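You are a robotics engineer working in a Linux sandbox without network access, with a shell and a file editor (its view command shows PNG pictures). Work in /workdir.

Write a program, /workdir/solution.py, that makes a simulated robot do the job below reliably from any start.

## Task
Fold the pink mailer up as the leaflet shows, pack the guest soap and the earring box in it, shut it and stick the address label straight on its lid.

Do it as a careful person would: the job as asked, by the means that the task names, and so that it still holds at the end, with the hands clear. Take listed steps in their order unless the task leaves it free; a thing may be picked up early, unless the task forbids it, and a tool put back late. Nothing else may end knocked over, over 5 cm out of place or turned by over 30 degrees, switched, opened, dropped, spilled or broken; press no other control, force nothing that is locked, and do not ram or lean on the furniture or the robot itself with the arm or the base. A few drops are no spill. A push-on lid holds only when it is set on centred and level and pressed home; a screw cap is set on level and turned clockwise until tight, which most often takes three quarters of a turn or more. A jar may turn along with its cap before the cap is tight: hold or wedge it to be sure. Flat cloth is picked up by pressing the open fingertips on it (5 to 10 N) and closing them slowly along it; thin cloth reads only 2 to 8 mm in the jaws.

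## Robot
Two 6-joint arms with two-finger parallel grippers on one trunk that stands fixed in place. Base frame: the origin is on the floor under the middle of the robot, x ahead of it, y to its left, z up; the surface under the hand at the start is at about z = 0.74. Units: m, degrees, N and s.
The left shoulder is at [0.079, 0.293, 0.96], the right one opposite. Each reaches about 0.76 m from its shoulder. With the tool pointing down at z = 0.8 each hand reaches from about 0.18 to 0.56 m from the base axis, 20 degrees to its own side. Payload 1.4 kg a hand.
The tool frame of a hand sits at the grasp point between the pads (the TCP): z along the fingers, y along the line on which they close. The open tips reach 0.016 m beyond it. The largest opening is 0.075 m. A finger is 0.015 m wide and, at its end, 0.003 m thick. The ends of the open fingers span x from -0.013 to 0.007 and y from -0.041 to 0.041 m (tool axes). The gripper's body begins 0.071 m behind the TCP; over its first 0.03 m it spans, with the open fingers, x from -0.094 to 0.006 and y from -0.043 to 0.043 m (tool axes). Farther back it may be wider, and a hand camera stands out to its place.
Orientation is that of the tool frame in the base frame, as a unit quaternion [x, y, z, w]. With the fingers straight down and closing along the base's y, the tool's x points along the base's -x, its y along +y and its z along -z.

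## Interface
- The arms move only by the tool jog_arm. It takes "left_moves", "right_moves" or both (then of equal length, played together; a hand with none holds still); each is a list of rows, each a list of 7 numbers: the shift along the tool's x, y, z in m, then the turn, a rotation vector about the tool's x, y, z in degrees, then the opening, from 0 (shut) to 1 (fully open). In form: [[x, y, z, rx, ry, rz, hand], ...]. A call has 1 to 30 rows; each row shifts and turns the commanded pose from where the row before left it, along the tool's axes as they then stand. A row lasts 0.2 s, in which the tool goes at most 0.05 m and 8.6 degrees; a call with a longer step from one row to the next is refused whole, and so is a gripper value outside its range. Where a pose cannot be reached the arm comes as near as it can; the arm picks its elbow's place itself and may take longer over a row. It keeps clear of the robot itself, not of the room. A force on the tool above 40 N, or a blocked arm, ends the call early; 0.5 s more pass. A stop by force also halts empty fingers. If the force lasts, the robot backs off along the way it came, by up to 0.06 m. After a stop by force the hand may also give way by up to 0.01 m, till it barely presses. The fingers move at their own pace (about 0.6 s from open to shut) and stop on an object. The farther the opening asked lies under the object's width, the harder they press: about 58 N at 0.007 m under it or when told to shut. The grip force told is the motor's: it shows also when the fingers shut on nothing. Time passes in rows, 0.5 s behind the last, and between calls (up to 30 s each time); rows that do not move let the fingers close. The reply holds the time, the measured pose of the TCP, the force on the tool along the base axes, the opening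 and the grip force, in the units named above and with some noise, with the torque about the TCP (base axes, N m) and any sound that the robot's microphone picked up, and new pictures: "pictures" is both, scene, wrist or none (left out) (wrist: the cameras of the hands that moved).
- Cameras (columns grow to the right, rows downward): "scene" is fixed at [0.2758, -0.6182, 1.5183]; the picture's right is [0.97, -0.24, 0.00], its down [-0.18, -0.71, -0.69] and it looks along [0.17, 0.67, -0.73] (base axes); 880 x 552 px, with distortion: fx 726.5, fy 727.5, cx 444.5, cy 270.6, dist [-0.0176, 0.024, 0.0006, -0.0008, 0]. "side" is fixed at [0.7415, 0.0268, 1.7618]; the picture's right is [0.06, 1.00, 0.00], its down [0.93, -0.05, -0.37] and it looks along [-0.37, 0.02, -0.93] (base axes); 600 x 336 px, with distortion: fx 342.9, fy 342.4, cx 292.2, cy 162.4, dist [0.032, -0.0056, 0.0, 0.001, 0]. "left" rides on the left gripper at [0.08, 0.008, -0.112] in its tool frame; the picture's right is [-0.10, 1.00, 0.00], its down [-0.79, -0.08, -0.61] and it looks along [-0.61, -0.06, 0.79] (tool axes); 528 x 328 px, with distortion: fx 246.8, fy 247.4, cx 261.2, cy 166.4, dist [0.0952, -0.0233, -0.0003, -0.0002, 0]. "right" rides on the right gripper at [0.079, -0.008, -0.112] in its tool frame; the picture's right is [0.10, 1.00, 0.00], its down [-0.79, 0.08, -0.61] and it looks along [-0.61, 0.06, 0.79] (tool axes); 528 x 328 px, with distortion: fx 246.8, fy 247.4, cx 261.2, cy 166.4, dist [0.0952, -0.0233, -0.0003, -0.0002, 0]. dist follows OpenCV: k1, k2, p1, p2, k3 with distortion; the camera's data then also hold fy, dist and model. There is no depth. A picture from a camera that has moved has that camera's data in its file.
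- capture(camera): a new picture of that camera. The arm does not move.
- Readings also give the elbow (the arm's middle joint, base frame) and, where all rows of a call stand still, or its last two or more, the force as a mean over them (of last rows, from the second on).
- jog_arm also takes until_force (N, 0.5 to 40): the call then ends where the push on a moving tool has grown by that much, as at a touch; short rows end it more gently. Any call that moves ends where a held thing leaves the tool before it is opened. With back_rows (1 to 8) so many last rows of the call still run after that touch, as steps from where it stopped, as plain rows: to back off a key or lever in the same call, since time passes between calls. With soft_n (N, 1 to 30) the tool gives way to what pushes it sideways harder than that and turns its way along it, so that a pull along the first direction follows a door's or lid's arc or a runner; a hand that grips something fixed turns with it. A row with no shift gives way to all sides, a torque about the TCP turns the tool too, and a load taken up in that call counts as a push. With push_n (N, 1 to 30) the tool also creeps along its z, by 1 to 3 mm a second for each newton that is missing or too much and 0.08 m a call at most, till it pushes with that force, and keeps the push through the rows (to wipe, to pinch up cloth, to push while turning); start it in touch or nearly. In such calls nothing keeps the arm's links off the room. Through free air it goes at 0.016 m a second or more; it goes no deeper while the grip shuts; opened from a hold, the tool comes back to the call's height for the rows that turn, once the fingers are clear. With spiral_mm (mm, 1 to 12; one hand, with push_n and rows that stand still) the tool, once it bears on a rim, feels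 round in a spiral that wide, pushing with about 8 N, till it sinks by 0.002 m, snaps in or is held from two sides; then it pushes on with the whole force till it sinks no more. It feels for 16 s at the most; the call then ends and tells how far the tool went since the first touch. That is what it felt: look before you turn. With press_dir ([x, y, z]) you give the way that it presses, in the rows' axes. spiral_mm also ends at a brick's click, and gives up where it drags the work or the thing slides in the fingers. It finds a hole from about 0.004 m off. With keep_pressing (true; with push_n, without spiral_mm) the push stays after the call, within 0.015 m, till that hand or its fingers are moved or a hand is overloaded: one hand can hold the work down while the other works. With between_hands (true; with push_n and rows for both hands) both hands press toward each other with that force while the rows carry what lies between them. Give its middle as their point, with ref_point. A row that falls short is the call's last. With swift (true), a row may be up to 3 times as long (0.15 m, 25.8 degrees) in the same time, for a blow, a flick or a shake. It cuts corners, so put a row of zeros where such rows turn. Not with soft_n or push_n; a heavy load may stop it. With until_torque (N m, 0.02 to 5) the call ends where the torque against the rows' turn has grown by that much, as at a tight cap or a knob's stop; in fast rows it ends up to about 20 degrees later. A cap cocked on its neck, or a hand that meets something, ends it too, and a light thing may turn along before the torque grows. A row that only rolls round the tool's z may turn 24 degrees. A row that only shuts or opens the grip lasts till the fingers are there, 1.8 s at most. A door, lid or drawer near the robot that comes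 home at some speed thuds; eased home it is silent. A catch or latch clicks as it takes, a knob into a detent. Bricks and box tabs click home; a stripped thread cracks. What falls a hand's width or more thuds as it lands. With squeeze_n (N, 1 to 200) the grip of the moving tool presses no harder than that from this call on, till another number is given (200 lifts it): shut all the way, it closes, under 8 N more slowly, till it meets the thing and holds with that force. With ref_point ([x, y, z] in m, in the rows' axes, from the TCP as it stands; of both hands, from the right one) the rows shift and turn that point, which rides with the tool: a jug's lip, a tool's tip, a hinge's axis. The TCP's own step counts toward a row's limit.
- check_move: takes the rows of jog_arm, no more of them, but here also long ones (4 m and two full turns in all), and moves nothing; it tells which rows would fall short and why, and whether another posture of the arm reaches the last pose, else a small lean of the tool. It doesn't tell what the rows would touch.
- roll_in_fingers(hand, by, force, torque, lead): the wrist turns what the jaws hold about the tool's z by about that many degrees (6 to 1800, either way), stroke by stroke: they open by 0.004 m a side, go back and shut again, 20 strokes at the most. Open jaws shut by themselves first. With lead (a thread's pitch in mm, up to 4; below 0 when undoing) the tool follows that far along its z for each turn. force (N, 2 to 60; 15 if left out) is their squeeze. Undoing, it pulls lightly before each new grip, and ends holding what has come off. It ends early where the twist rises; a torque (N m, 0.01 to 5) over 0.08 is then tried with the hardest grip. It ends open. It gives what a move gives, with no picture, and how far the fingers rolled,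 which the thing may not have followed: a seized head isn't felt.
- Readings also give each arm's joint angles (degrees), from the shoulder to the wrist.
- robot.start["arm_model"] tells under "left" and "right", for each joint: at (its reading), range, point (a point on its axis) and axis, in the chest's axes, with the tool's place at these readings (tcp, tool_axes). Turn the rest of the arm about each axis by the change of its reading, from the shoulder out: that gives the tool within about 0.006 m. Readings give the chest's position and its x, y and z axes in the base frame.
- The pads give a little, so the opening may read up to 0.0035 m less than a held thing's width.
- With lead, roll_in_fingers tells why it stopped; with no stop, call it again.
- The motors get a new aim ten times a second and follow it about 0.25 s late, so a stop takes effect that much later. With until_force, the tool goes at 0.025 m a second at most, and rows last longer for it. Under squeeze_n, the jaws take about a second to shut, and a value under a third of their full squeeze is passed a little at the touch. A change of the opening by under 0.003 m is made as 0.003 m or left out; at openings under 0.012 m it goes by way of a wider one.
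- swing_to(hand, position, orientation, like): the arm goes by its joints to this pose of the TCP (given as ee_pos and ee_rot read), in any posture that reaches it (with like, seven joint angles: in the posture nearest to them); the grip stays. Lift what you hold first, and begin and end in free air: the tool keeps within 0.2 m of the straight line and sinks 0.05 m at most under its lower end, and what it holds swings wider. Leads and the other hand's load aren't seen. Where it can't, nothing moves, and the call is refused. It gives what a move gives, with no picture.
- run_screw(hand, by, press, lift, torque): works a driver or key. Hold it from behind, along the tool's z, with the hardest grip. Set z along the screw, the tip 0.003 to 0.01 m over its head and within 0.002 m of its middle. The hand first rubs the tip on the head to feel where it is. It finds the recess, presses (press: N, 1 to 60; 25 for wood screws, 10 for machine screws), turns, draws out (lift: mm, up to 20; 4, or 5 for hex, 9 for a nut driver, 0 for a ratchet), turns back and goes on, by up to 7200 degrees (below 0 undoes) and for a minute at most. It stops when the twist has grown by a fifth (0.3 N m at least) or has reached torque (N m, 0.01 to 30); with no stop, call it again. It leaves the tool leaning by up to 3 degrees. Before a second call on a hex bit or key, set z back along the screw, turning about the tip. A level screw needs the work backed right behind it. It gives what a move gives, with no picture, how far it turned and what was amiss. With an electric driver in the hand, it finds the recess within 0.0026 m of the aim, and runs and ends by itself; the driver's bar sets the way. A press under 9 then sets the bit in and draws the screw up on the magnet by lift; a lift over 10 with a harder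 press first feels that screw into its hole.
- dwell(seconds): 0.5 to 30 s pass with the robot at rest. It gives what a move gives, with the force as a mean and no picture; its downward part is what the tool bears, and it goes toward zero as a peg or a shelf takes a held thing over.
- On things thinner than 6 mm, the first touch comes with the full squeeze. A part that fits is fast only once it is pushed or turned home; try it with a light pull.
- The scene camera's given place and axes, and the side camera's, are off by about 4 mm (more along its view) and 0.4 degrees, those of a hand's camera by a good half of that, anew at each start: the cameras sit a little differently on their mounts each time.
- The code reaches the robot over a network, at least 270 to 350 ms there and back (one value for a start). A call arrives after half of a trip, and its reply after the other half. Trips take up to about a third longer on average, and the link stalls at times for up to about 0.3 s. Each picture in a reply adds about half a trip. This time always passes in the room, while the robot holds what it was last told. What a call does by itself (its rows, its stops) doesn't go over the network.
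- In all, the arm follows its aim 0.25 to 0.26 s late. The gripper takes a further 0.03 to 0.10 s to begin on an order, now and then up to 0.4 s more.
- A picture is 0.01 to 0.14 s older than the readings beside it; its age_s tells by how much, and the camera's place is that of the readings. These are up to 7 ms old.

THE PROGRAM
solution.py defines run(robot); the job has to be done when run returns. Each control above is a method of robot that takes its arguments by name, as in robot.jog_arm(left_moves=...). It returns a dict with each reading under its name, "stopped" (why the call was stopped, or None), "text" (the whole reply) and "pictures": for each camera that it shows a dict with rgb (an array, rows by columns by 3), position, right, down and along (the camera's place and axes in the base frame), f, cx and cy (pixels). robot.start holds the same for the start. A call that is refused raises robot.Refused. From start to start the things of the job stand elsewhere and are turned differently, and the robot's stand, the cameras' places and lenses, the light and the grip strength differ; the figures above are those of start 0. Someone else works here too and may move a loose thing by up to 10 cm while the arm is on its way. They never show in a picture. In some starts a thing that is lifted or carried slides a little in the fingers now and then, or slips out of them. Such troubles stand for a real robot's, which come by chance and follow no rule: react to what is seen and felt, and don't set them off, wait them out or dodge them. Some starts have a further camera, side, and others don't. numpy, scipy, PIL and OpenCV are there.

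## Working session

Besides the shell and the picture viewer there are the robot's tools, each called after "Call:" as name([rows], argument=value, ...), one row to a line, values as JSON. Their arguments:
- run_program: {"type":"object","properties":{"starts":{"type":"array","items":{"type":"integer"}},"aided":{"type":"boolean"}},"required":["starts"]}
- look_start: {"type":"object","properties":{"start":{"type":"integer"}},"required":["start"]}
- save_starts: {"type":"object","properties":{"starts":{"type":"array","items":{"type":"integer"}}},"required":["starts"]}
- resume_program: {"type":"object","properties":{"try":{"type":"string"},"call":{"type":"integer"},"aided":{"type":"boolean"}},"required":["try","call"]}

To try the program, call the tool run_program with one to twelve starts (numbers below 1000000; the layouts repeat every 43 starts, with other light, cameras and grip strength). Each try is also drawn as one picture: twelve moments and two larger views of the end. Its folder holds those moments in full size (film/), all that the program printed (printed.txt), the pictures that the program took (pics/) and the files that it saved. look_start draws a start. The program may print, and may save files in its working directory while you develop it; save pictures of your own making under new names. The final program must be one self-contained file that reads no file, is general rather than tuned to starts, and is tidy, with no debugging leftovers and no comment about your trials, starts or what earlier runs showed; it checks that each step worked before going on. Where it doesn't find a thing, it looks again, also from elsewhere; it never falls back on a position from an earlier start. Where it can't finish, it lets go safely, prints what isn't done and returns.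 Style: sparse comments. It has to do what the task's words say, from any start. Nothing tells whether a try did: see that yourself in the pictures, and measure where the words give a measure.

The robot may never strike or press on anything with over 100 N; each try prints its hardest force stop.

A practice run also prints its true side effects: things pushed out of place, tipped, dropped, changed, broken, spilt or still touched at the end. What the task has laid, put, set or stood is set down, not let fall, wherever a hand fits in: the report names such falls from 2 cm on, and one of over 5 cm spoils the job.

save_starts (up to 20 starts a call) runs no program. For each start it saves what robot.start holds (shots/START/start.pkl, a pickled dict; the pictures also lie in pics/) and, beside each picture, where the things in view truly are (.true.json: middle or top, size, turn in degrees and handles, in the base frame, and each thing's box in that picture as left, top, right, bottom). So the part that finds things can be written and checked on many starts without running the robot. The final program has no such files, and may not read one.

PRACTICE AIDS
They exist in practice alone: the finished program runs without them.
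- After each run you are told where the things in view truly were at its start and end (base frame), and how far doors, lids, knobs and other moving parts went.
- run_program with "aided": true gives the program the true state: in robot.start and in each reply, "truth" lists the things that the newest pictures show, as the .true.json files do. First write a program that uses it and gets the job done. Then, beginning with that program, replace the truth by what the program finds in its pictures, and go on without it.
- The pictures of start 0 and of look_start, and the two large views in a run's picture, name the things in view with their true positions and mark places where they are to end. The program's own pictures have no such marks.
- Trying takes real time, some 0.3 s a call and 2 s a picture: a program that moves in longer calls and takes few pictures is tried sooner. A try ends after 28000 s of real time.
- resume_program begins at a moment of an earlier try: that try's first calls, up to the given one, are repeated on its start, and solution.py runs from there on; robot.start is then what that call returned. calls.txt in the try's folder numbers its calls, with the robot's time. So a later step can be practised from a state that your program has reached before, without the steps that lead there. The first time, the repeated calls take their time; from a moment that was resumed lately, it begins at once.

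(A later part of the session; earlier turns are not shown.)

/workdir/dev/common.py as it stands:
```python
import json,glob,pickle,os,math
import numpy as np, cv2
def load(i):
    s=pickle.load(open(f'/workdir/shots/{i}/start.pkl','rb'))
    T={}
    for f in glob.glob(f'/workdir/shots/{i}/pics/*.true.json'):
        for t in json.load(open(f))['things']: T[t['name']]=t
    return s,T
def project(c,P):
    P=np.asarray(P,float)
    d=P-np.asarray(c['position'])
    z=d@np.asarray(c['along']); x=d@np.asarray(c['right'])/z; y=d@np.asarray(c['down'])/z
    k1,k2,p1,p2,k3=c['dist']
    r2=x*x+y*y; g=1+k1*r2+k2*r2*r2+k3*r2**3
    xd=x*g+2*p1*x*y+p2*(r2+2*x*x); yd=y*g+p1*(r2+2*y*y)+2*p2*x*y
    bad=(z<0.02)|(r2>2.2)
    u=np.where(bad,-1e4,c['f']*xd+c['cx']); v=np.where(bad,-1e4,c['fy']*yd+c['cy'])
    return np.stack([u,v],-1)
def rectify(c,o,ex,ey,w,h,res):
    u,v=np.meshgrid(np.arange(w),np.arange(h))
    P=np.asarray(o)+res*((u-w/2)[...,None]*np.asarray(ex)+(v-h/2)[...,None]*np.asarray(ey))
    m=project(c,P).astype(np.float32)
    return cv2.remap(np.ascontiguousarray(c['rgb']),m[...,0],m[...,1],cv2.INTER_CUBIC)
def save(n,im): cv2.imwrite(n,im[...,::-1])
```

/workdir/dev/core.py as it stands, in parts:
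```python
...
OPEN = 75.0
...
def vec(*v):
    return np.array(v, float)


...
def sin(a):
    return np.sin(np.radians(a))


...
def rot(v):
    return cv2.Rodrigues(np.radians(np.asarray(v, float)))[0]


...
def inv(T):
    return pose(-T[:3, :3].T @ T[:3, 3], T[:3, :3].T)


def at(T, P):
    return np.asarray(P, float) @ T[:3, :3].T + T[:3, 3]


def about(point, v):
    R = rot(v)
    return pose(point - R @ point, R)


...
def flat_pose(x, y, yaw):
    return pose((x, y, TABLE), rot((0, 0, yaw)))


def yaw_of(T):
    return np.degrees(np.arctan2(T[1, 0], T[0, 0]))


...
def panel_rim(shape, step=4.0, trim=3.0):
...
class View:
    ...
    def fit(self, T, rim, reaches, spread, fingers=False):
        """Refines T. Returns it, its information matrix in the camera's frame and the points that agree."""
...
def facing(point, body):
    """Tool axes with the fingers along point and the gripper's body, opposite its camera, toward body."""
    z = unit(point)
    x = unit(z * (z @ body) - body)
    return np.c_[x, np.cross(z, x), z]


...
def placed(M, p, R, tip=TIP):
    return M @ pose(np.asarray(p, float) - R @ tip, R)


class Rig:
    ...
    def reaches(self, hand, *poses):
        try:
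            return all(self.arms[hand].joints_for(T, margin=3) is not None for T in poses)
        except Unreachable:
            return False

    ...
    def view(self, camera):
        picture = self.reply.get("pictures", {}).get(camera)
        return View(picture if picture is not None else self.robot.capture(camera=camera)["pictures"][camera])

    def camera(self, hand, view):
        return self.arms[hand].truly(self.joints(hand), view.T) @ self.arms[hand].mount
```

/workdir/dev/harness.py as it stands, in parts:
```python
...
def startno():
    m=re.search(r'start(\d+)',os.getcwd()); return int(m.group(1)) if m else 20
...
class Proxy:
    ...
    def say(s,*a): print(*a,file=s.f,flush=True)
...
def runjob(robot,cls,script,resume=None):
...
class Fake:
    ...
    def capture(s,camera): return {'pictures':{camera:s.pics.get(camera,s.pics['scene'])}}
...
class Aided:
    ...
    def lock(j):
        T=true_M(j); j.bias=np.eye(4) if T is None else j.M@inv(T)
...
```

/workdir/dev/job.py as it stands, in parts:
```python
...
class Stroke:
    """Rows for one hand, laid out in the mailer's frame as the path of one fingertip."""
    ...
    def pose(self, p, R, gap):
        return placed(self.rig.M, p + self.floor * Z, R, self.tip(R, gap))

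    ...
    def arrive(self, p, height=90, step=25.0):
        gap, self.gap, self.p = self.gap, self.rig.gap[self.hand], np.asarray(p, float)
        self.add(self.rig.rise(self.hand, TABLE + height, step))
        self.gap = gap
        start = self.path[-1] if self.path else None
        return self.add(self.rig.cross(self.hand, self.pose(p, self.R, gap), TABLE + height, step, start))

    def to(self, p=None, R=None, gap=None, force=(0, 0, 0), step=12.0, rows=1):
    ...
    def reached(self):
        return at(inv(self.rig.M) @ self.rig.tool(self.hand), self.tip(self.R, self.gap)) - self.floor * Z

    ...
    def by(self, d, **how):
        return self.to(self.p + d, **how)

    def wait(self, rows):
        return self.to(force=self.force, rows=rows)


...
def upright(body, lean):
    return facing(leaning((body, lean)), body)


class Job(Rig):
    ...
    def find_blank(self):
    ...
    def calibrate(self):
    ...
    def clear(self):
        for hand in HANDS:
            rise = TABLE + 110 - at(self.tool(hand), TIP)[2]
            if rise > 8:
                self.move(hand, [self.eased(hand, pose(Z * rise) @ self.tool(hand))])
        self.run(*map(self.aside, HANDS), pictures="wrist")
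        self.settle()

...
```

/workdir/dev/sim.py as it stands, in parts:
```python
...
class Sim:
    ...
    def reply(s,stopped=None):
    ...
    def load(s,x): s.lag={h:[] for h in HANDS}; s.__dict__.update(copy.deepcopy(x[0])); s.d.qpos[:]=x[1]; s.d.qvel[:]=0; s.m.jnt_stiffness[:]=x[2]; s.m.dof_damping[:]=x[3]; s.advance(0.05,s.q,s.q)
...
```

```bash
cd /workdir; cat dev/harness.py dev/first.py dev/dry.py solution.py dev/show.py dev/pics.py dev/local.py dev/lo.sh
```

```text
"dev only: logging proxy, offline stand-in, clearance model"
import sys,os,time,pickle,glob,traceback; sys.path.insert(0,'/workdir/dev')
from core import *
import common
np.set_printoptions(suppress=True,precision=1,linewidth=220)
AB={'front wall':'front','back wall':'back','lid':'lid','tuck flap':'tuck'}
for h in HANDS:
    for a,b in (('front ear','front ear'),('back ear','back ear'),('lid wing','wing'),('outer wall','wall'),('wall top','top'),('inner wall','inner')): AB[f'{h} {a}']=f'{h} {b}'
short=lambda n:(''.join(w[0] for w in n.split()).upper()+('g' if 'wing' in n else '')) if ' ' in n else n[0].upper()
def startno():
    m=re.search(r'start(\d+)',os.getcwd()); return int(m.group(1)) if m else 20
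def truth_of(r):
    A={};M=None;O={}
    for t in r.get('truth') or []:
        n=t['name']
        if n=='pink mailer': M=t
        elif n.startswith('pink mailer ') and 'now' in t: A[AB.get(n[12:],n[12:])]=t['now']
        else: O[n]=t
    return M,A,O
def capsules(arm,q,gap):
    T,P,ax=arm.chain(q); C=[]; g=gap/2
    t=lambda *p:at(T,p)
    for s in (1,-1):
        C+=[('tip',t(-1,s*(g+2),12),t(-8,s*(g+4),-12),4),('finger',t(-8,s*(g+5),-15),t(-15,s*(g+10),-62),13),('finger',t(-18,s*(g+4),-15),t(-62,s*(g+8),-66),10)]
        C+=[('body',t(-16,s*24,-93),t(-72,s*24,-93),24)]
    C+=[('cam',t(80,0,-112),t(88,0,-124),20),('stalk',t(0,0,-125),t(80,0,-122),8),('motor',t(-43,0,-115),P[5],33),('j5',P[5],P[4],36),('j4',P[4],P[3],38),('fore',P[3],P[2],36),('upper',P[2],P[1],40)]
    return C
def segd(a,b,c,d):
    s=np.linspace(0,1,12)[:,None]; P=a+(b-a)*s; e=d-c; u=np.clip((P-c)@e/(e@e+1e-9),0,1); return np.linalg.norm(P-c-u[:,None]*e,axis=1).min()
def clearance(arms,q,gap):
    L,R=[capsules(arms[h],q[h],gap[h]) for h in HANDS]
    A,B=[np.array([[c[1],c[2]] for c in C]) for C in (L,R)]; ra,rb=[np.array([c[3] for c in C]) for C in (L,R)]
    P=A[:,None,:1]+(A[:,None,1:]-A[:,None,:1])*np.linspace(0,1,12)[:,None]; c=B[None,:,:1]; e=B[None,:,1:]-c
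    u=np.clip(((P-c)*e).sum(-1,keepdims=True)/((e*e).sum(-1,keepdims=True)+1e-9),0,1); D=np.linalg.norm(P-c-u*e,axis=-1).min(-1)-ra[:,None]-rb
    i,k=np.unravel_index(D.argmin(),D.shape); best=(round(D[i,k]),L[i][0],R[k][0])
    for C in (L,R):
        for n,a,b,r in C[:-1]:
            for p in (a,b): best=min(best,(round(np.hypot(p[0]-80,max(abs(p[1])-150,0))-r) if p[0]>80 or abs(p[1])>150 else -1,n,'trunk'))
    return best
class Proxy:
    def __init__(s,robot,n0=0):
        s.rb=robot; s.start=robot.start; s.Refused=robot.Refused; s.n=n0; s.log=[]; s.f=open('log.txt','w'); s.job=None; s.t0=time.time(); s.M=None; s.A={}; s.O=truth_of(robot.start)[2]; s.seen={}; s.last=robot.start; s.states={}
        s.log.append(dict(robot.start,n=n0,tag='start',M=None))
    def say(s,*a): print(*a,file=s.f,flush=True)
    def __getattr__(s,name):
        def call(**k):
            s.snap()
            r=getattr(s.rb,name)(**k); s.n+=1; s.note(name,r,k); return r
        return call
    def snap(s):
        j=s.job
        if j is not None:
            try: s.states[s.n]=pickle.dumps({k:v for k,v in j.__dict__.items() if k not in('robot','reply')})
            except Exception as e: pass
    def note(s,name,r,k):
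        st=[f for f in traceback.extract_stack() if not f.filename.endswith('harness.py') and f.name not in('play','move','<module>','run','<lambda>','view','_run_code','_run_module_code','run_path','_run_module_as_main')]
        tag=f'{st[-1].name}:{st[-1].lineno}' if st else ''
        if 'left_ee_pos' in r: s.last=r
        M,A,O=truth_of(r); s.A.update(A); j=s.job; out=[f"{s.n} {s.last['clock']:.0f}s {tag}"]; Mj=getattr(j,'M',None)
        if j is not None and Mj is not None and name!='capture':
            keep=j.reply; j.reply=s.last
            for h in HANDS:
                if h+'_moves' in k or name!='jog_arm':
                    out.append(f"{h[0]}{at(inv(Mj)@j.tool(h),TIP)} F{np.round(Mj[:3,:3].T@np.array(s.last[h+'_contact_force'])).astype(int)} w{j.width(h):.1f}")
            j.reply=keep
        if M is not None and Mj is not None:
            d=inv(Mj)@flat_pose(1000*M['centre'][0],1000*M['centre'][1],M['yaw']); out.append(f"M({d[0,3]:.0f},{d[1,3]:.0f},{yaw_of(d):.0f}"+(f",t{M['tilt']})" if M['tilt'] else ')'))
        s.O.update(O)
        for n,t in O.items():
            if n in('guest soap','earring box','address label','label feeder') and Mj is not None:
                d=inv(Mj)@getattr(j,'bias',np.eye(4))@pose(1000*np.array(t['centre']),rot(Z*t['yaw'])); w=f"{n.split()[-1]}({d[0,3]:.0f},{d[1,3]:.0f},{d[2,3]:.0f},{yaw_of(d):.0f},t{t['tilt']})"
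                key=(t['centre'],t['yaw'],t['tilt'])
                if s.seen.setdefault(n,key)!=key: out.append(w); s.seen[n]=key
        out.append(' '.join(f"{short(n)}={v:.0f}" for n,v in sorted(A.items())))
        if r.get('stopped'): out.append('STOP '+r['stopped'][11:75])
        for key,v in r.items():
            if 'reach' in key or 'heard' in key or 'sound' in key or 'hits' in key or 'microphone' in key: out.append(f'!! {key[:22]}: {str(v)[:150]}')
        s.say(*out); s.log.append(dict({**s.last,'pictures':{}},**r,n=s.n,tag=tag,M=Mj,wall=time.time()-s.t0,kw=k,A=dict(s.A)))
    def close(s):
        s.snap(); s.say('wall',round(time.time()-s.t0)); pickle.dump(s.log,open('log.pkl','wb')); pickle.dump(s.states,open('states.pkl','wb'))
def runjob(robot,cls,script,resume=None):
    p=Proxy(robot,resume[1] if resume else 0)
    if resume:
        j=cls.__new__(cls); j.__dict__.update(pickle.loads(pickle.load(open(f'/workdir/runs/{resume[0]}/states.pkl','rb'))[resume[1]])); j.robot=p; j.reply=robot.start
        if 'left_ee_pos' not in j.reply: j.reply=p.last=[e for e in pickle.load(open(f'/workdir/runs/{resume[0]}/log.pkl','rb')) if e['n']==resume[1]][0]
    else: j=cls(p)
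    p.job=j
    if isinstance(robot,Fake): cls.sight=lambda *a,**k:None
    try: script(j)
    except Exception:
        p.say(traceback.format_exc()[-900:])
        if isinstance(robot,Fake): traceback.print_exc()
    p.close()
class Fake:
    "arms follow the rows exactly; reports reach and arm-arm clearance"
    class Refused(Exception): pass
    def __init__(s,start,resume=None):
        st,T=common.load(start); s.start=dict(st); s.pics=st['pictures']; rig=Rig(s); s.arms=rig.arms; s.T=dict(rig.aim); s.n=0
        if resume:
            s.start=dict([e for e in pickle.load(open(f'/workdir/runs/{resume[0]}/log.pkl','rb')) if e['n']==resume[1]][0]); s.n=resume[1]
            S=pickle.loads(pickle.load(open(f'/workdir/runs/{resume[0]}/states.pkl','rb'))[resume[1]]); s.T=dict(S['aim']); s.arms=S['arms']
        s.r={k:v for k,v in s.start.items() if k.startswith(HANDS) and 'reach' not in k}; s.r.update(clock=0,pictures={},stopped=None); s.trace=[]
    def jog_arm(s,**k):
        r=dict(s.r); s.n+=1; n=max(len(k.get(h+'_moves',[])) for h in HANDS); q={h:np.array(r[h+'_joint angles'])[Arm.JOINTS] for h in HANDS}; worst=(999,); assert 0<n<=30
        for i in range(n):
            for h in HANDS:
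                if h+'_moves' not in k: continue
                row=np.array(k[h+'_moves'][i]); assert np.linalg.norm(row[:3])<=0.05 and (np.linalg.norm(row[3:6])<=8.6),row
                s.T[h]=s.T[h]@nudge(row[:6]*[1000,1000,1000,1,1,1]); r[h+'_width']=row[6]*0.075
                try: q[h]=s.arms[h].joints_for(s.T[h],q[h],-0.3) if not s.arms[h].error.any() else s.arms[h].solve(s.T[h],q[h])
                except Unreachable: print('SHORT',s.n,i,h,q[h])
            gap={h:r[h+'_width']*1000 for h in HANDS}; worst=min(worst,clearance(s.arms,q,gap)+(i,)); s.trace.append((s.n,dict(q),gap))
        if worst[0]<60: print('call',s.n,'clearance',worst)
        for h in HANDS: r[h+'_joint angles']=np.insert(q[h],2,0); r[h+'_ee_pos']=s.T[h][:3,3]/1000; r[h+'_ee_rot']=Rotation.from_matrix(s.T[h][:3,:3]).as_quat()
        r['clock']+=0.2*n+0.9; s.r=r; return r
    def capture(s,camera): return {'pictures':{camera:s.pics.get(camera,s.pics['scene'])}}
    def dwell(s,seconds): return s.r
    def swing_to(s,**k): return s.r
def true_M(j):
    M,_,_=truth_of(j.reply)
    return None if M is None else flat_pose(1000*M['centre'][0],1000*M['centre'][1],M['yaw'])
class Aided:
    "locate() from the truth, shifted as the calibration saw it"
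    def lock(j):
        T=true_M(j); j.bias=np.eye(4) if T is None else j.M@inv(T)
    def locate(j,*a,**k):
        if true_M(j) is not None: j.M=j.bias@true_M(j)
        j.angles=dict(j.robot.A)
    def lifted(j,name):
        A=j.robot.A; return sum(A.get(n,0) for n in ([name] if 'inner' not in name else [name[:-5]+x for x in('inner','top','wall')]))>12
from core import *
def attempt(j,f,*a,**k):
    try: f(*a,**k); return True
    except Trouble as e: j.robot.say('TROUBLE',f.__name__,a,e); j.clear()
def first_half(j):
    A=lambda n:j.robot.A.get(n,0)
    def until(test,f,*a,n=2):
        for _ in range(n):
            if not test(): attempt(j,f,*a)
    attempt(j,j.bring,flat_pose(410,-25,-90))
    for h in HANDS: until(lambda:A(h+' top')>9,j.lift_side,h); j.clear()
    until(lambda:A('front')>55,j.fold_front,'left'); j.clear()
    for h in HANDS[::-1]: until(lambda:A(h+' back ear')>70,j.fold_back_ear,h,n=3); j.clear()
    if A('front')>55:
        for h in HANDS: until(lambda:A(h+' front ear')>70,j.fold_front_ear,h); j.clear()
    if A('right back ear')>60:
        j.raise_back('right'); j.locate(); j.roll_side('left'); j.robot.dwell(seconds=1)
import sys,os; sys.path.insert(0,'/workdir/dev'); sys.path.insert(0,'/workdir')
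import solution, harness
for n in sys.argv[1:]:
    os.makedirs(f'/tmp/d_start{n}',exist_ok=True); os.chdir(f'/tmp/d_start{n}')
    f=harness.Fake(int(n),getattr(solution,'RES',None)); solution.run(f); print(n,'calls',f.n,'sim time',round(f.r['clock']))
import sys; sys.path.insert(0,'/workdir/dev')
from harness import *
from job import *
from first import *
RES=None
class J(Aided,Job): pass
rim=panel_rim([(-45,-33),(45,-33),(45,33),(-45,33)],3); rim[:,0,2]=0
def grip(turn,pitch,side): return rot(-X*pitch)@rot(Z*turn)@facing(Y,side*X)
def script(j):
    turn,pitch,sense,piv={20:(0,15,1,0),4:(0,24,-1,0),38:(20,25,1,35),33:(30,22,-1,-35)}[startno()]
    j.find_blank(); j.calibrate(); j.lock(); M0=j.M; b0=j.bias
    t=j.robot.O.get('address label') or common.load(startno())[1]['address label']
    j.M=j.bias@flat_pose(1000*t['centre'][0],1000*t['centre'][1],t['yaw'])
    j.run(Stroke(j,'right',upright(Y,25),gap=OPEN).arrive((0,-30,130),130),pictures='wrist')
    if not isinstance(j.robot.rb,Fake):
        v=j.view('right'); v.T=j.camera('right',v); v.pink=v.log.min(2); v.dark=-9
        T,_,good=v.fit(inv(v.T)@j.M@pose((0,0,75.3)),rim,(22,12,6,3,3),[15]*3+[2]*3); P=v.T@T
        M=pose(P[:3,3]-Z*75,rot(Z*yaw_of(P))); j.bias=M@inv(j.M)@j.bias; j.M=M
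    R=grip(turn,pitch,1); p=vec(-6*sin(turn),-20,75+10*sin(pitch)); z=R[:,2]
    st=Stroke(j,'right',R,gap=24).arrive(p-35*z*(1,1,0),150).to(p,step=8); j.run(st,pictures='wrist')
    j.run(st.to(p+0.6*(p-st.reached())).wait(1),pictures='wrist')
    j.run(st.to(gap=0).wait(2),pictures='wrist')
    go=lambda s,c='wrist':j.run(s.wait(1),pictures=c)
    p0=st.p; top=0
    for a in range(4,30,3):
        T=about(vec(piv,0,75),Y*sense*a); go(st.to(at(T,p0),T[:3,:3]@R))
        m=j.M[:3,:3].T@np.array(j.reply['right_moment']); j.robot.say('   roll',a,np.round(100*m))
        if top>0.5 and abs(m[1])<0.5*top: break
        top=max(top,abs(m[1]))
    go(st.to(p0+Z*22,R)); go(st.by(vec(0,-10,25)))
    j.bias=b0; j.M=flat_pose(M0[0,3],M0[1,3],-45-turn); R=grip(turn,max(22,pitch),1); p=p*(1,1,0)+Z*3
    st=Stroke(j,'right',R).arrive(p+Z*45,130); j.run(st,pictures='wrist')
    for h in (28,16,8): go(st.to(p+Z*h,step=6))
    pin=j.pin('left',(-28,22),6,lean=30,tilt=0,heading=-30); j.run(pin,st.wait(1),pictures='wrist')
    go(st.to(gap=8).by(Z*3))
    for d in (12,25,30): go(st.by(-d*R[:,2]*(1,1,0),step=6))
    j.run(st.by(Z*60+X*70,step=25),pictures='wrist')
    j.run(pin.to().by(Z*60,step=20),pictures='wrist')
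    j.clear(); j.robot.capture(camera='scene')
def run(robot): runjob(robot,J,script,RES)
"show.py RUN [regex]: log lines with only the angles that changed"
import sys,glob,re
for d in sorted(glob.glob(f'/workdir/runs/{sys.argv[1]}*')):
    print('==',d.split('/')[-1]); last={}; cur={}
    for l in open(d+'/log.txt'):
        l=l.rstrip(); cur.update(re.findall(r' ([A-Za-z]{1,3})=(-?\d+)',l))
        if re.match(r'\d+ \d+s',l):
            ch={k:v for k,v in sorted(cur.items()) if abs(int(v)-int(last.get(k,0)))>1}
            l=re.sub(r' [A-Za-z]{1,3}=-?\d+','',l); l=re.sub(r'(-?\d+\.\d?)(?=[ \]])',lambda m:str(round(float(m.group(1)))),l); l=re.sub(r' +\]',']',re.sub(r'\[ +','[',re.sub(' +',' ',l)))
            l=re.sub(r'[lr]\[-?2[01]\d -?\d+ 1[34]\d\] F\[[^\]]*\] w7[45] ','',l)+' '+' '.join(f'{k}={v}' for k,v in ch.items())
            if len(sys.argv)<3 or re.search(sys.argv[2],l) or 'STOP' in l or '!!' in l: print(l[:230]); last.update(ch)
        elif len(sys.argv)<3 or not l.startswith('  ') or re.search(sys.argv[2],l): print(l[:230])
"pics.py RUN n:cam n:cam ... [s=scale] [w=cols]"
import sys,pickle,numpy as np,cv2
L={e['n']:e for e in pickle.load(open(f'/workdir/runs/{sys.argv[1]}/log.pkl','rb'))}; o=dict(a.split('=') for a in sys.argv[2:] if '=' in a); sc=float(o.get('s',1)); ims=[]
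for a in sys.argv[2:]:
    if '=' in a: continue
    n,c=a.split(':'); c={'l':'left','r':'right','s':'scene','d':'side'}[c]; p=L[int(n)]['pictures'].get(c)
    im=np.zeros((328,528,3),np.uint8) if p is None else np.ascontiguousarray(p['rgb']); im=cv2.resize(im,(int(528*sc),int(328*sc)),interpolation=cv2.INTER_CUBIC if sc>1 else cv2.INTER_AREA); cv2.putText(im,a,(4,14),0,.5,(255,255,0),1); ims.append(im)
W=int(o.get('w',3)); ims+=[ims[0]*0]*(-len(ims)%W); cv2.imwrite('/workdir/out/a.png',np.vstack([np.hstack(ims[i:i+W]) for i in range(0,len(ims),W)])[...,::-1])
"run job scripts in the stand-in; perception is replaced by the truth plus noise"
import sys; sys.path.insert(0,'/workdir/dev')
from harness import *
from sim import Sim
from job import *
os.makedirs('/tmp/dry',exist_ok=True); os.chdir('/tmp/dry')
Sim.clearance=staticmethod(clearance)
class Local(Job):
    lifted=Aided.lifted
    noise=0
    def locate(j,*a,**k):
        s=j.robot.rb; M=s.mailer(); n=s.rng.normal(size=3)*j.noise*[1,1,.4]; j.M=flat_pose(M[0,3]+n[0],M[1,3]+n[1],yaw_of(M)+n[2]); j.angles=s.angles()
def make(x=390,y=0,yaw=-90,quiet=False,noise=0,**kw):
    kw.setdefault('things',{'guest soap':flat_pose(420,330,20),'earring box':flat_pose(330,350,50)})
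    s=Sim(20,M=flat_pose(x,y,yaw),**kw); p=Proxy(s); j=Local(p); p.job=j; j.noise=noise; j.locate(); p.snap=lambda:None
    if not quiet: p.f=sys.stdout; s.film=[]
    return s,j
def angles(s): return {short(n):round(v) for n,v in s.angles().items() if abs(v)>1.5}
python3 $1 > /tmp/o.txt 2>&1; cp /tmp/o.txt /workdir/runs/zz/log.txt; python3 /workdir/dev/show.py zz "${2:-.}" | sed -E 's/([lr])\.f[01]>/\1>/g; s/([lr]>[A-Za-z]+) (([lr]>[A-Za-z]+ )*)\1 /\1 \2/g; s/([lr]>[A-Za-z]+) (([lr]>[A-Za-z]+ )*)\1 /\1 \2/g; s/!! hits://'
```

View /workdir/out/leaf.png

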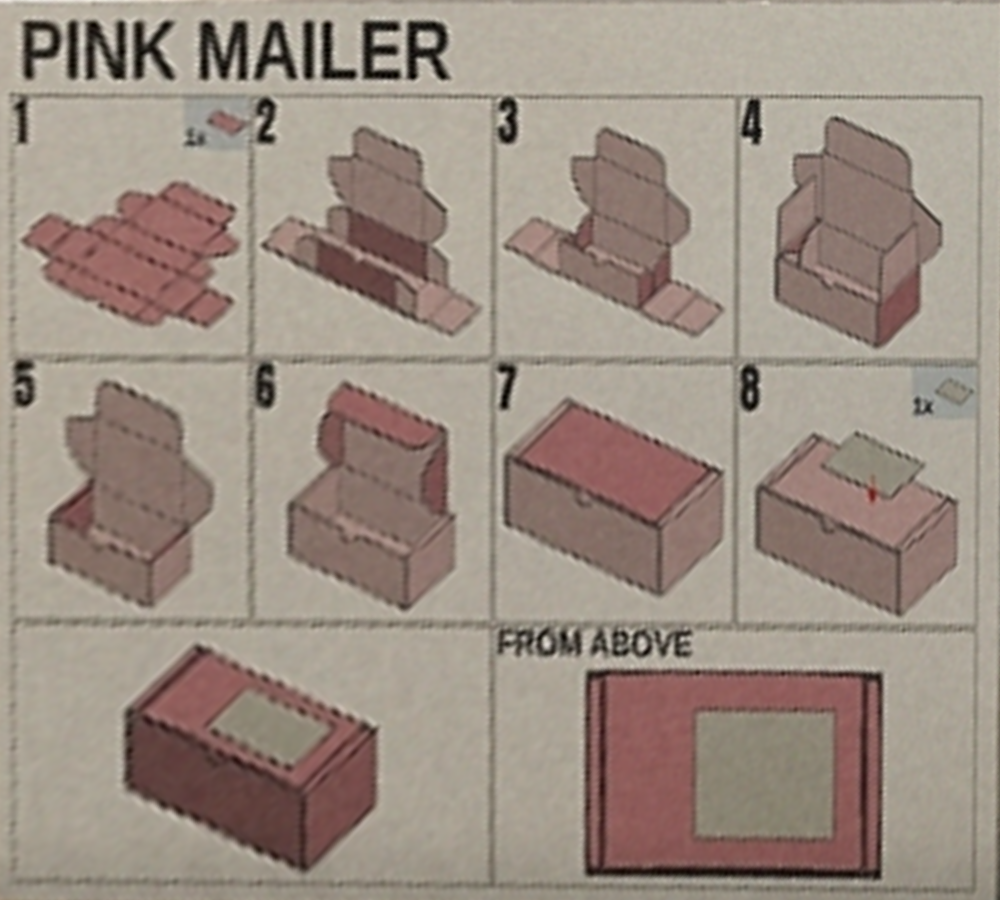

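```bash
cd /workdir; cat > solution.py <<'EOF'
import sys; sys.path.insert(0,'/workdir/dev')
from harness import *
from job import *
from first import *
RES=None
class J(Aided,Job): pass
rim=panel_rim([(-45,-33),(45,-33),(45,33),(-45,33)],3); rim[:,0,2]=0
def grip(turn,pitch,side): return rot(-X*pitch)@rot(Z*turn)@facing(Y,side*X)
def script(j):
    turn,pitch,sense,piv={20:(0,15,1,0),4:(0,24,-1,0),38:(20,25,1,35),33:(30,22,-1,-35)}[startno()]
    j.find_blank(); j.calibrate(); j.lock(); M0=j.M; b0=j.bias
    t=j.robot.O.get('address label') or common.load(startno())[1]['address label']
    j.M=j.bias@flat_pose(1000*t['centre'][0],1000*t['centre'][1],t['yaw'])
    j.run(Stroke(j,'right',upright(Y,25),gap=OPEN).arrive((0,-30,130),130),pictures='wrist')
    if not isinstance(j.robot.rb,Fake):
        v=j.view('right'); v.T=j.camera('right',v); v.pink=v.log.min(2); v.dark=-9
        T,_,good=v.fit(inv(v.T)@j.M@pose((0,0,75.3)),rim,(22,12,6,3,3),[15]*3+[2]*3); P=v.T@T
        M=pose(P[:3,3]-Z*75,rot(Z*yaw_of(P))); j.bias=M@inv(j.M)@j.bias; j.M=M
    R=grip(turn,pitch,1); p=vec(-6*sin(turn),-20,75+10*sin(pitch)); z=R[:,2]
    st=Stroke(j,'right',R,gap=24).arrive(p-35*z*(1,1,0),150).to(p,step=8); j.run(st,pictures='wrist')
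    j.run(st.to(p+0.6*(p-st.reached())).wait(1),pictures='wrist')
    j.run(st.to(gap=0).wait(2),pictures='wrist')
    go=lambda s,c='wrist':j.run(s.wait(1),pictures=c)
    p0=st.p; top=0
    for a in range(4,30,3):
        T=about(vec(piv,0,75),Y*sense*a)
        try: go(st.to(at(T,p0),T[:3,:3]@R))
        except Unreachable: j.robot.say('   no roll',a); break
        m=j.M[:3,:3].T@np.array(j.reply['right_moment']); j.robot.say('   roll',a,np.round(100*m))
        if top>0.5 and abs(m[1])<0.5*top: break
        top=max(top,abs(m[1]))
    go(st.to(p0+Z*22,R)); go(st.by(vec(0,-10,25)))
    j.bias=b0; R=grip(turn,max(22,pitch),1); p=p*(1,1,0)+Z*3
    for yaw in (-45,-30,-60,-15,-75,0,-90):
        j.M=flat_pose(M0[0,3],M0[1,3],yaw-turn)
        if j.reaches('right',*[placed(j.M,p+d,R) for d in (Z*45,Z*0,Z*130,-70*R[:,2]*(1,1,0),-70*R[:,2]*(1,1,0)+Z*60)]): break
    else: j.robot.say('no yaw'); print('no yaw')
    j.robot.say('   yaw',yaw)
    st=Stroke(j,'right',R).arrive(p+Z*45,130); j.run(st,pictures='wrist')
    for h in (28,16,8): go(st.to(p+Z*h,step=6))
    pin=j.pin('left',(-28,22),6,lean=30,tilt=0,heading=-30); j.run(pin,st.wait(1),pictures='wrist')
    go(st.to(gap=8).by(Z*3))
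    for d in (12,25,30): go(st.by(-d*R[:,2]*(1,1,0),step=6))
    j.run(st.by(Z*60,step=25),pictures='wrist')
    j.run(pin.to().by(Z*60,step=20),pictures='wrist')
    j.clear(); j.robot.capture(camera='scene')
def run(robot): runjob(robot,J,script,RES)
EOF
python3 dev/dry.py 20 4 38 33 2>&1 | grep -v '^  ' | tail -30
```

```text
call 24 clearance (34, 'finger', 'tip', 8)
call 25 clearance (34, 'finger', 'tip', 1)
call 26 clearance (37, 'finger', 'tip', 0)
call 27 clearance (44, 'finger', 'tip', 0)
call 29 clearance (44, 'body', 'tip', 2)
call 30 clearance (43, 'body', 'tip', 0)
20 calls 33 sim time 73
call 24 clearance (34, 'finger', 'tip', 8)
call 25 clearance (33, 'finger', 'tip', 1)
call 26 clearance (35, 'finger', 'tip', 0)
call 27 clearance (42, 'finger', 'tip', 0)
call 28 clearance (58, 'finger', 'tip', 0)
call 29 clearance (42, 'body', 'tip', 2)
call 30 clearance (43, 'body', 'tip', 0)
4 calls 33 sim time 73
call 24 clearance (31, 'finger', 'tip', 8)
call 25 clearance (30, 'finger', 'tip', 1)
call 26 clearance (35, 'finger', 'tip', 0)
call 27 clearance (44, 'finger', 'tip', 0)
call 29 clearance (54, 'body', 'tip', 2)
call 30 clearance (52, 'body', 'tip', 0)
38 calls 33 sim time 74
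call 24 clearance (31, 'finger', 'tip', 9)
call 25 clearance (29, 'finger', 'tip', 1)
call 26 clearance (34, 'finger', 'tip', 0)
call 27 clearance (44, 'finger', 'tip', 0)
call 30 clearance (59, 'body', 'tip', 0)
33 calls 33 sim time 74
```

Call:
run_program(starts=[20,4,38,33], aided=true)

```text
start 20: the program ran to its end; ended at 76 s after 32 calls; force stops 0; side effects: none; picture: runs/030_start20/film.png
truly, at the start (base frame, m): pink mailer middle [0.438, 0.045, 0.741], turned -86.0 degrees; guest soap middle [0.679, 0.22, 0.749], turned 51.0 degrees; pink mailer inside top [0.442, 0.046, 0.743], turned -86.0 degrees; earring box middle [0.375, 0.306, 0.749], turned -77.0 degrees; address label middle [0.61, -0.24, 0.815], turned -64.0 degrees; pink mailer right front ear middle [0.365, -0.073, 0.741], turned to -0.0 degrees (shut 90.0, open 0.0); pink mailer front wall middle [0.356, 0.04, 0.741], turned to 0.0 degrees (shut 90.0, open 0.0); pink mailer left front ear middle [0.349, 0.152, 0.741], turned to -0.0 degrees (shut 90.0, open 0.0); pink mailer left inner wall middle [0.424, 0.236, 0.741], turned to -0.0 degrees (shut 90.0, open 0.0); pink mailer left wall top middle [0.426, 0.203, 0.741], turned to -0.0 degrees (shut 90.0, open 0.0); pink mailer left outer wall middle [0.429, 0.169, 0.741], turned to -0.0 degrees (shut 90.0, open 0.0); pink mailer right outer wall middle [0.446, -0.078, 0.741], turned to -0.0 degrees (shut 90.0, open 0.0); pink mailer right wall top middle [0.449, -0.112, 0.741], turned to -0.0 degrees (shut 90.0, open 0.0); pink mailer right inner wall middle [0.451, -0.145, 0.741], turned to -0.0 degrees (shut 90.0, open 0.0); pink mailer left back ear middle [0.51, 0.163, 0.741], turned to 0.0 degrees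 (shut 90.0, open 0.0); pink mailer right back ear middle [0.526, -0.061, 0.741], turned to 0.0 degrees (shut 90.0, open 0.0)
truly, at the end (base frame, m): pink mailer middle [0.439, 0.046, 0.742], turned -86.0 degrees; guest soap middle [0.679, 0.22, 0.749], turned 51.0 degrees; pink mailer inside top [0.443, 0.046, 0.743], turned -86.0 degrees; earring box middle [0.375, 0.306, 0.749], turned -77.0 degrees; address label middle [0.439, 0.043, 0.744], turned -33.0 degrees; pink mailer left inner wall middle [0.426, 0.236, 0.742], turned to -0.0 degrees (shut 90.0, open 0.0); pink mailer right inner wall middle [0.453, -0.145, 0.742], turned to -0.0 degrees (shut 90.0, open 0.0); pink mailer left wall top middle [0.428, 0.203, 0.742], turned to -0.0 degrees (shut 90.0, open 0.0); pink mailer right wall top middle [0.45, -0.112, 0.742], turned to -0.0 degrees (shut 90.0, open 0.0); pink mailer right front ear middle [0.367, -0.072, 0.742], turned to 0.0 degrees (shut 90.0, open 0.0); pink mailer left outer wall middle [0.431, 0.169, 0.742], turned to 0.0 degrees (shut 90.0, open 0.0); pink mailer right outer wall middle [0.448, -0.078, 0.742], turned to 0.0 degrees (shut 90.0, open 0.0); pink mailer left front ear middle [0.351, 0.152, 0.742], turned to 0.0 degrees (shut 90.0, open 0.0); pink mailer left back ear middle [0.512, 0.163, 0.742], turned to 0.0 degrees (shut 90.0, open 0.0); pink mailer right back ear middle [0.527, -0.061, 0.742], turned to 0.0 degrees (shut 90.0, open 0.0); pink mailer front wall middle [0.358, 0.04, 0.742], turned to 0.0 degrees (shut 90.0, open 0.0)
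truly, parts that move: pink mailer right front ear turns from 90 (shut) to 0 (open) degrees: -0 at the start, -0 to -0 on the way, 0 at the end; pink mailer front wall turns from 90 (shut) to 0 (open) degrees: 0 at the start, 0 to 0 on the way, 0 at the end; pink mailer left front ear turns from 90 (shut) to 0 (open) degrees: -0 at the start, -0 to -0 on the way, 0 at the end; pink mailer left inner wall turns from 90 (shut) to 0 (open) degrees: -0 at the start, -0 to -0 on the way, -0 at the end; pink mailer left wall top turns from 90 (shut) to 0 (open) degrees: -0 at the start, -0 to -0 on the way, -0 at the end; pink mailer left outer wall turns from 90 (shut) to 0 (open) degrees: -0 at the start, -0 to -0 on the way, 0 at the end; pink mailer right outer wall turns from 90 (shut) to 0 (open) degrees: -0 at the start, -0 to -0 on the way, 0 at the end; pink mailer right wall top turns from 90 (shut) to 0 (open) degrees: -0 at the start, -0 to -0 on the way, -0 at the end

start 4: the program ran to its end; ended at 80 s after 34 calls; force stops 0; side effects: none; picture: runs/030_start4/film.png
truly, at the start (base frame, m): pink mailer middle [0.468, 0.057, 0.741], turned -105.0 degrees; guest soap middle [0.55, 0.389, 0.749], turned 145.0 degrees; pink mailer inside top [0.472, 0.056, 0.743], turned -105.0 degrees; earring box middle [0.404, 0.296, 0.749], turned -113.0 degrees; address label middle [0.543, -0.255, 0.815], turned -104.0 degrees; pink mailer left front ear middle [0.418, 0.186, 0.741], turned to -0.0 degrees (shut 90.0, open 0.0); pink mailer right front ear middle [0.362, -0.031, 0.741], turned to -0.0 degrees (shut 90.0, open 0.0); pink mailer front wall middle [0.389, 0.078, 0.741], turned to 0.0 degrees (shut 90.0, open 0.0); pink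 mailer left outer wall middle [0.499, 0.177, 0.741], turned to -0.0 degrees (shut 90.0, open 0.0); pink mailer left wall top middle [0.508, 0.21, 0.741], turned to -0.0 degrees (shut 90.0, open 0.0); pink mailer left inner wall middle [0.516, 0.242, 0.741], turned to -0.0 degrees (shut 90.0, open 0.0); pink mailer right inner wall middle [0.42, -0.127, 0.741], turned to -0.0 degrees (shut 90.0, open 0.0); pink mailer right wall top middle [0.429, -0.095, 0.741], turned to -0.0 degrees (shut 90.0, open 0.0); pink mailer right outer wall middle [0.437, -0.063, 0.741], turned to -0.0 degrees (shut 90.0, open 0.0); pink mailer left back ear middle [0.574, 0.146, 0.741], turned to 0.0 degrees (shut 90.0, open 0.0); pink mailer right back ear middle [0.518, -0.072, 0.741], turned to 0.0 degrees (shut 90.0, open 0.0)
truly, at the end (base frame, m): pink mailer middle [0.447, 0.172, 0.742], turned -94.0 degrees; guest soap middle [0.55, 0.389, 0.749], turned 144.0 degrees; pink mailer inside top [0.451, 0.172, 0.743], turned -94.0 degrees; earring box middle [0.381, 0.342, 0.749], turned -99.0 degrees; address label middle [0.519, 0.006, 0.815], turned -123.0 degrees; pink mailer left outer wall middle [0.455, 0.296, 0.742], turned to 0.0 degrees (shut 90.0, open 0.0); pink mailer left front ear middle [0.374, 0.29, 0.742], turned to 0.1 degrees (shut 90.0, open 0.0); pink mailer left wall top middle [0.457, 0.33, 0.742], turned to -0.0 degrees (shut 90.0, open 0.0); pink mailer left inner wall middle [0.459, 0.363, 0.742], turned to 0.0 degrees (shut 90.0, open 0.0); pink mailer left back ear middle [0.535, 0.279, 0.742], turned to 0.0 degrees (shut 90.0, open 0.0); pink mailer front wall middle [0.365, 0.178, 0.742], turned to 0.0 degrees (shut 90.0, open 0.0); pink mailer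 right inner wall middle [0.434, -0.018, 0.742], turned to 0.0 degrees (shut 90.0, open 0.0); pink mailer back wall middle [0.529, 0.167, 0.742], turned to -0.0 degrees (shut 90.0, open 0.0); label feeder middle [0.561, -0.021, 0.777], turned -123.0 degrees; pink mailer right wall top middle [0.436, 0.015, 0.742], turned to -0.0 degrees (shut 90.0, open 0.0); pink mailer left lid wing middle [0.616, 0.266, 0.742], turned to 0.0 degrees (shut 90.0, open 0.0)
truly, parts that move: pink mailer left front ear turns from 90 (shut) to 0 (open) degrees: -0 at the start, -0 to 0.1 on the way, 0.1 at the end; pink mailer right front ear turns from 90 (shut) to 0 (open) degrees: -0 at the start, -0 to -0 on the way, 0 at the end; pink mailer front wall turns from 90 (shut) to 0 (open) degrees: 0 at the start, 0 to 0 on the way, 0 at the end; pink mailer left outer wall turns from 90 (shut) to 0 (open) degrees: -0 at the start, -0 to -0 on the way, 0 at the end; pink mailer left wall top turns from 90 (shut) to 0 (open) degrees: -0 at the start, -0 to -0 on the way, -0 at the end; pink mailer left inner wall turns from 90 (shut) to 0 (open) degrees: -0 at the start, -0 to -0 on the way, 0 at the end; pink mailer right inner wall turns from 90 (shut) to 0 (open) degrees: -0 at the start, -0 to -0 on the way, 0 at the end; pink mailer right wall top turns from 90 (shut) to 0 (open) degrees: -0 at the start, -0 to -0 on the way, -0 at the end

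start 38: the program ran to its end; ended at 70 s after 30 calls; force stops 0; side effects: none; picture: runs/030_start38/film.png
truly, at the start (base frame, m): pink mailer middle [0.406, -0.068, 0.741], turned -104.0 degrees; guest soap middle [0.48, 0.338, 0.749], turned 26.0 degrees; pink mailer inside top [0.41, -0.069, 0.743], turned -104.0 degrees; earring box middle [0.352, 0.186, 0.749], turned -13.0 degrees; address label middle [0.466, -0.411, 0.815], turned -104.0 degrees; pink mailer right outer wall middle [0.375, -0.188, 0.741], turned to -0.0 degrees (shut 90.0, open 0.0); pink mailer right wall top middle [0.367, -0.221, 0.741], turned to -0.0 degrees (shut 90.0, open 0.0); pink mailer right front ear middle [0.3, -0.157, 0.741], turned to -0.0 degrees (shut 90.0, open 0.0); pink mailer right inner wall middle [0.359, -0.253, 0.741], turned to -0.0 degrees (shut 90.0, open 0.0); pink mailer right back ear middle [0.456, -0.197, 0.741], turned to 0.0 degrees (shut 90.0, open 0.0); pink mailer left inner wall middle [0.454, 0.117, 0.741], turned to -0.0 degrees (shut 90.0, open 0.0); pink mailer left front ear middle [0.357, 0.061, 0.741], turned to -0.0 degrees (shut 90.0, open 0.0); pink mailer front wall middle [0.327, -0.048, 0.741], turned to 0.0 degrees (shut 90.0, open 0.0); pink mailer left wall top middle [0.446, 0.085, 0.741], turned to -0.0 degrees (shut 90.0, open 0.0); pink mailer back wall middle [0.486, -0.089, 0.741], turned to -0.0 degrees (shut 90.0, open 0.0); pink mailer left outer wall middle [0.437, 0.052, 0.741], turned to -0.0 degrees (shut 90.0, open 0.0)
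truly, at the end (base frame, m): pink mailer middle [0.411, -0.067, 0.741], turned -104.0 degrees; guest soap middle [0.48, 0.338, 0.749], turned 26.0 degrees; pink mailer inside top [0.414, -0.068, 0.743], turned -104.0 degrees; earring box middle [0.352, 0.186, 0.749], turned -13.0 degrees; address label middle [0.414, -0.071, 0.743], turned -54.0 degrees; pink mailer right inner wall middle [0.365, -0.252, 0.742], turned to 0.0 degrees (shut 90.0, open 0.0); pink mailer right wall top middle [0.373, -0.22, 0.742], turned to -0.0 degrees (shut 90.0, open 0.0); pink mailer left front ear middle [0.359, 0.062, 0.742], turned to 0.0 degrees (shut 90.0, open 0.0); pink mailer left inner wall middle [0.456, 0.119, 0.742], turned to -0.0 degrees (shut 90.0, open 0.0); pink mailer right outer wall middle [0.381, -0.187, 0.742], turned to 0.0 degrees (shut 90.0, open 0.0); pink mailer left wall top middle [0.448, 0.087, 0.742], turned to -0.0 degrees (shut 90.0, open 0.0); pink mailer left outer wall middle [0.44, 0.054, 0.742], turned to 0.0 degrees (shut 90.0, open 0.0); pink mailer right back ear middle [0.462, -0.195, 0.742], turned to 0.0 degrees (shut 90.0, open 0.0); pink mailer right front ear middle [0.305, -0.157, 0.742], turned to 0.0 degrees (shut 90.0, open 0.0); label feeder middle [0.514, -0.423, 0.777], turned -104.0 degrees; pink mailer left back ear middle [0.516, 0.023, 0.742], turned to 0.0 degrees (shut 90.0, open 0.0)
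truly, parts that move: pink mailer right outer wall turns from 90 (shut) to 0 (open) degrees: -0 at the start, -0 to -0 on the way, 0 at the end; pink mailer right wall top turns from 90 (shut) to 0 (open) degrees: -0 at the start, -0 to -0 on the way, -0 at the end; pink mailer right front ear turns from 90 (shut) to 0 (open) degrees: -0 at the start, -0 to -0 on the way, 0 at the end; pink mailer right inner wall turns from 90 (shut) to 0 (open) degrees: -0 at the start, -0 to -0 on the way, 0 at the end; pink mailer right back ear turns from 90 (shut) to 0 (open) degrees: 0 at the start, 0 to 0 on the way, 0 at the end; pink mailer left inner wall turns from 90 (shut) to 0 (open) degrees: -0 at the start, -0 to -0 on the way, -0 at the end; pink mailer left front ear turns from 90 (shut) to 0 (open) degrees: -0 at the start, -0 to -0 on the way, 0 at the end; pink mailer front wall turns from 90 (shut) to 0 (open) degrees: 0 at the start, 0 to 0 on the way, 0 at the end

start 33: the program ran to its end; ended at 59 s after 24 calls; force stops 1, the hardest at 47 N; side effects: order label feed is still touched; order label is still touched; picture: runs/030_start33/film.png
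truly, at the start (base frame, m): pink mailer middle [0.454, -0.019, 0.741], turned -108.0 degrees; guest soap middle [0.618, 0.146, 0.749], turned 142.0 degrees; pink mailer inside top [0.458, -0.02, 0.743], turned -108.0 degrees; earring box middle [0.434, 0.263, 0.749], turned 1.0 degrees; address label middle [0.415, -0.459, 0.815], turned -81.0 degrees; pink mailer left front ear middle [0.412, 0.113, 0.741], turned to -0.0 degrees (shut 90.0, open 0.0); pink mailer front wall middle [0.377, 0.006, 0.741], turned to 0.0 degrees (shut 90.0, open 0.0); pink mailer right front ear middle [0.343, -0.101, 0.741], turned to -0.0 degrees (shut 90.0, open 0.0); pink mailer left outer wall middle [0.493, 0.099, 0.741], turned to -0.0 degrees (shut 90.0, open 0.0); pink mailer left wall top middle [0.503, 0.131, 0.741], turned to -0.0 degrees (shut 90.0, open 0.0); pink mailer right wall top middle [0.406, -0.169, 0.741], turned to -0.0 degrees (shut 90.0, open 0.0); pink mailer right inner wall middle [0.396, -0.201, 0.741], turned to -0.0 degrees (shut 90.0, open 0.0); pink mailer right outer wall middle [0.416, -0.137, 0.741], turned to -0.0 degrees (shut 90.0, open 0.0); pink mailer left inner wall middle [0.513, 0.163, 0.741], turned to -0.0 degrees (shut 90.0, open 0.0); pink mailer left back ear middle [0.566, 0.063, 0.741], turned to 0.0 degrees (shut 90.0, open 0.0); pink mailer right back ear middle [0.497, -0.151, 0.741], turned to 0.0 degrees (shut 90.0, open 0.0)
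truly, at the end (base frame, m): pink mailer middle [0.442, 0.209, 0.742], turned -99.0 degrees; guest soap middle [0.583, 0.344, 0.749], turned 161.0 degrees; earring box middle [0.39, 0.381, 0.749], turned 81.0 degrees; address label middle [0.478, -0.021, 0.819], turned -68.0 degrees; label feeder middle [0.524, -0.003, 0.779], turned -68.0 degrees; pink mailer right inner wall middle [0.412, 0.02, 0.742], turned to 1.4 degrees (shut 90.0, open 0.0); pink mailer right wall top middle [0.417, 0.053, 0.742], turned to -1.3 degrees (shut 90.0, open 0.0); pink mailer right back ear middle [0.504, 0.085, 0.742], turned to 0.1 degrees (shut 90.0, open 0.0); pink mailer right outer wall middle [0.423, 0.086, 0.742], turned to 0.0 degrees (shut 90.0, open 0.0); pink mailer right lid wing middle [0.586, 0.08, 0.742], turned to 0.1 degrees (shut 90.0, open 0.0); pink mailer back wall middle [0.523, 0.196, 0.742], turned to 0.1 degrees (shut 90.0, open 0.0); pink mailer lid middle [0.603, 0.183, 0.742], turned to -0.0 degrees (shut 90.0, open 0.0); pink mailer front wall middle [0.361, 0.222, 0.742], turned to -0.0 degrees (shut 90.0, open 0.0); pink mailer tuck flap middle [0.678, 0.171, 0.742], turned to 0.0 degrees (shut 90.0, open 0.0); pink mailer left back ear middle [0.539, 0.307, 0.742], turned to 0.1 degrees (shut 90.0, open 0.0); pink mailer left lid wing middle [0.619, 0.286, 0.742], turned to 0.2 degrees (shut 90.0, open 0.0)
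truly, parts that move: pink mailer left front ear turns from 90 (shut) to 0 (open) degrees: -0 at the start, -0 to -0 on the way, 0 at the end; pink mailer front wall turns from 90 (shut) to 0 (open) degrees: 0 at the start, 0 to 0 on the way, -0 at the end; pink mailer right front ear turns from 90 (shut) to 0 (open) degrees: -0 at the start, -0 to -0 on the way, 0 at the end; pink mailer left outer wall turns from 90 (shut) to 0 (open) degrees: -0 at the start, -0 to -0 on the way, 0 at the end; pink mailer left wall top turns from 90 (shut) to 0 (open) degrees: -0 at the start, -0 to -0 on the way, -0 at the end; pink mailer right wall top turns from 90 (shut) to 0 (open) degrees: -0 at the start, -1.4 to -0 on the way, -1.3 at the end; pink mailer right inner wall turns from 90 (shut) to 0 (open) degrees: -0 at the start, -0 to 1.4 on the way, 1.4 at the end; pink mailer right outer wall turns from 90 (shut) to 0 (open) degrees: -0 at the start, -0 to -0 on the way, 0 at the end
```

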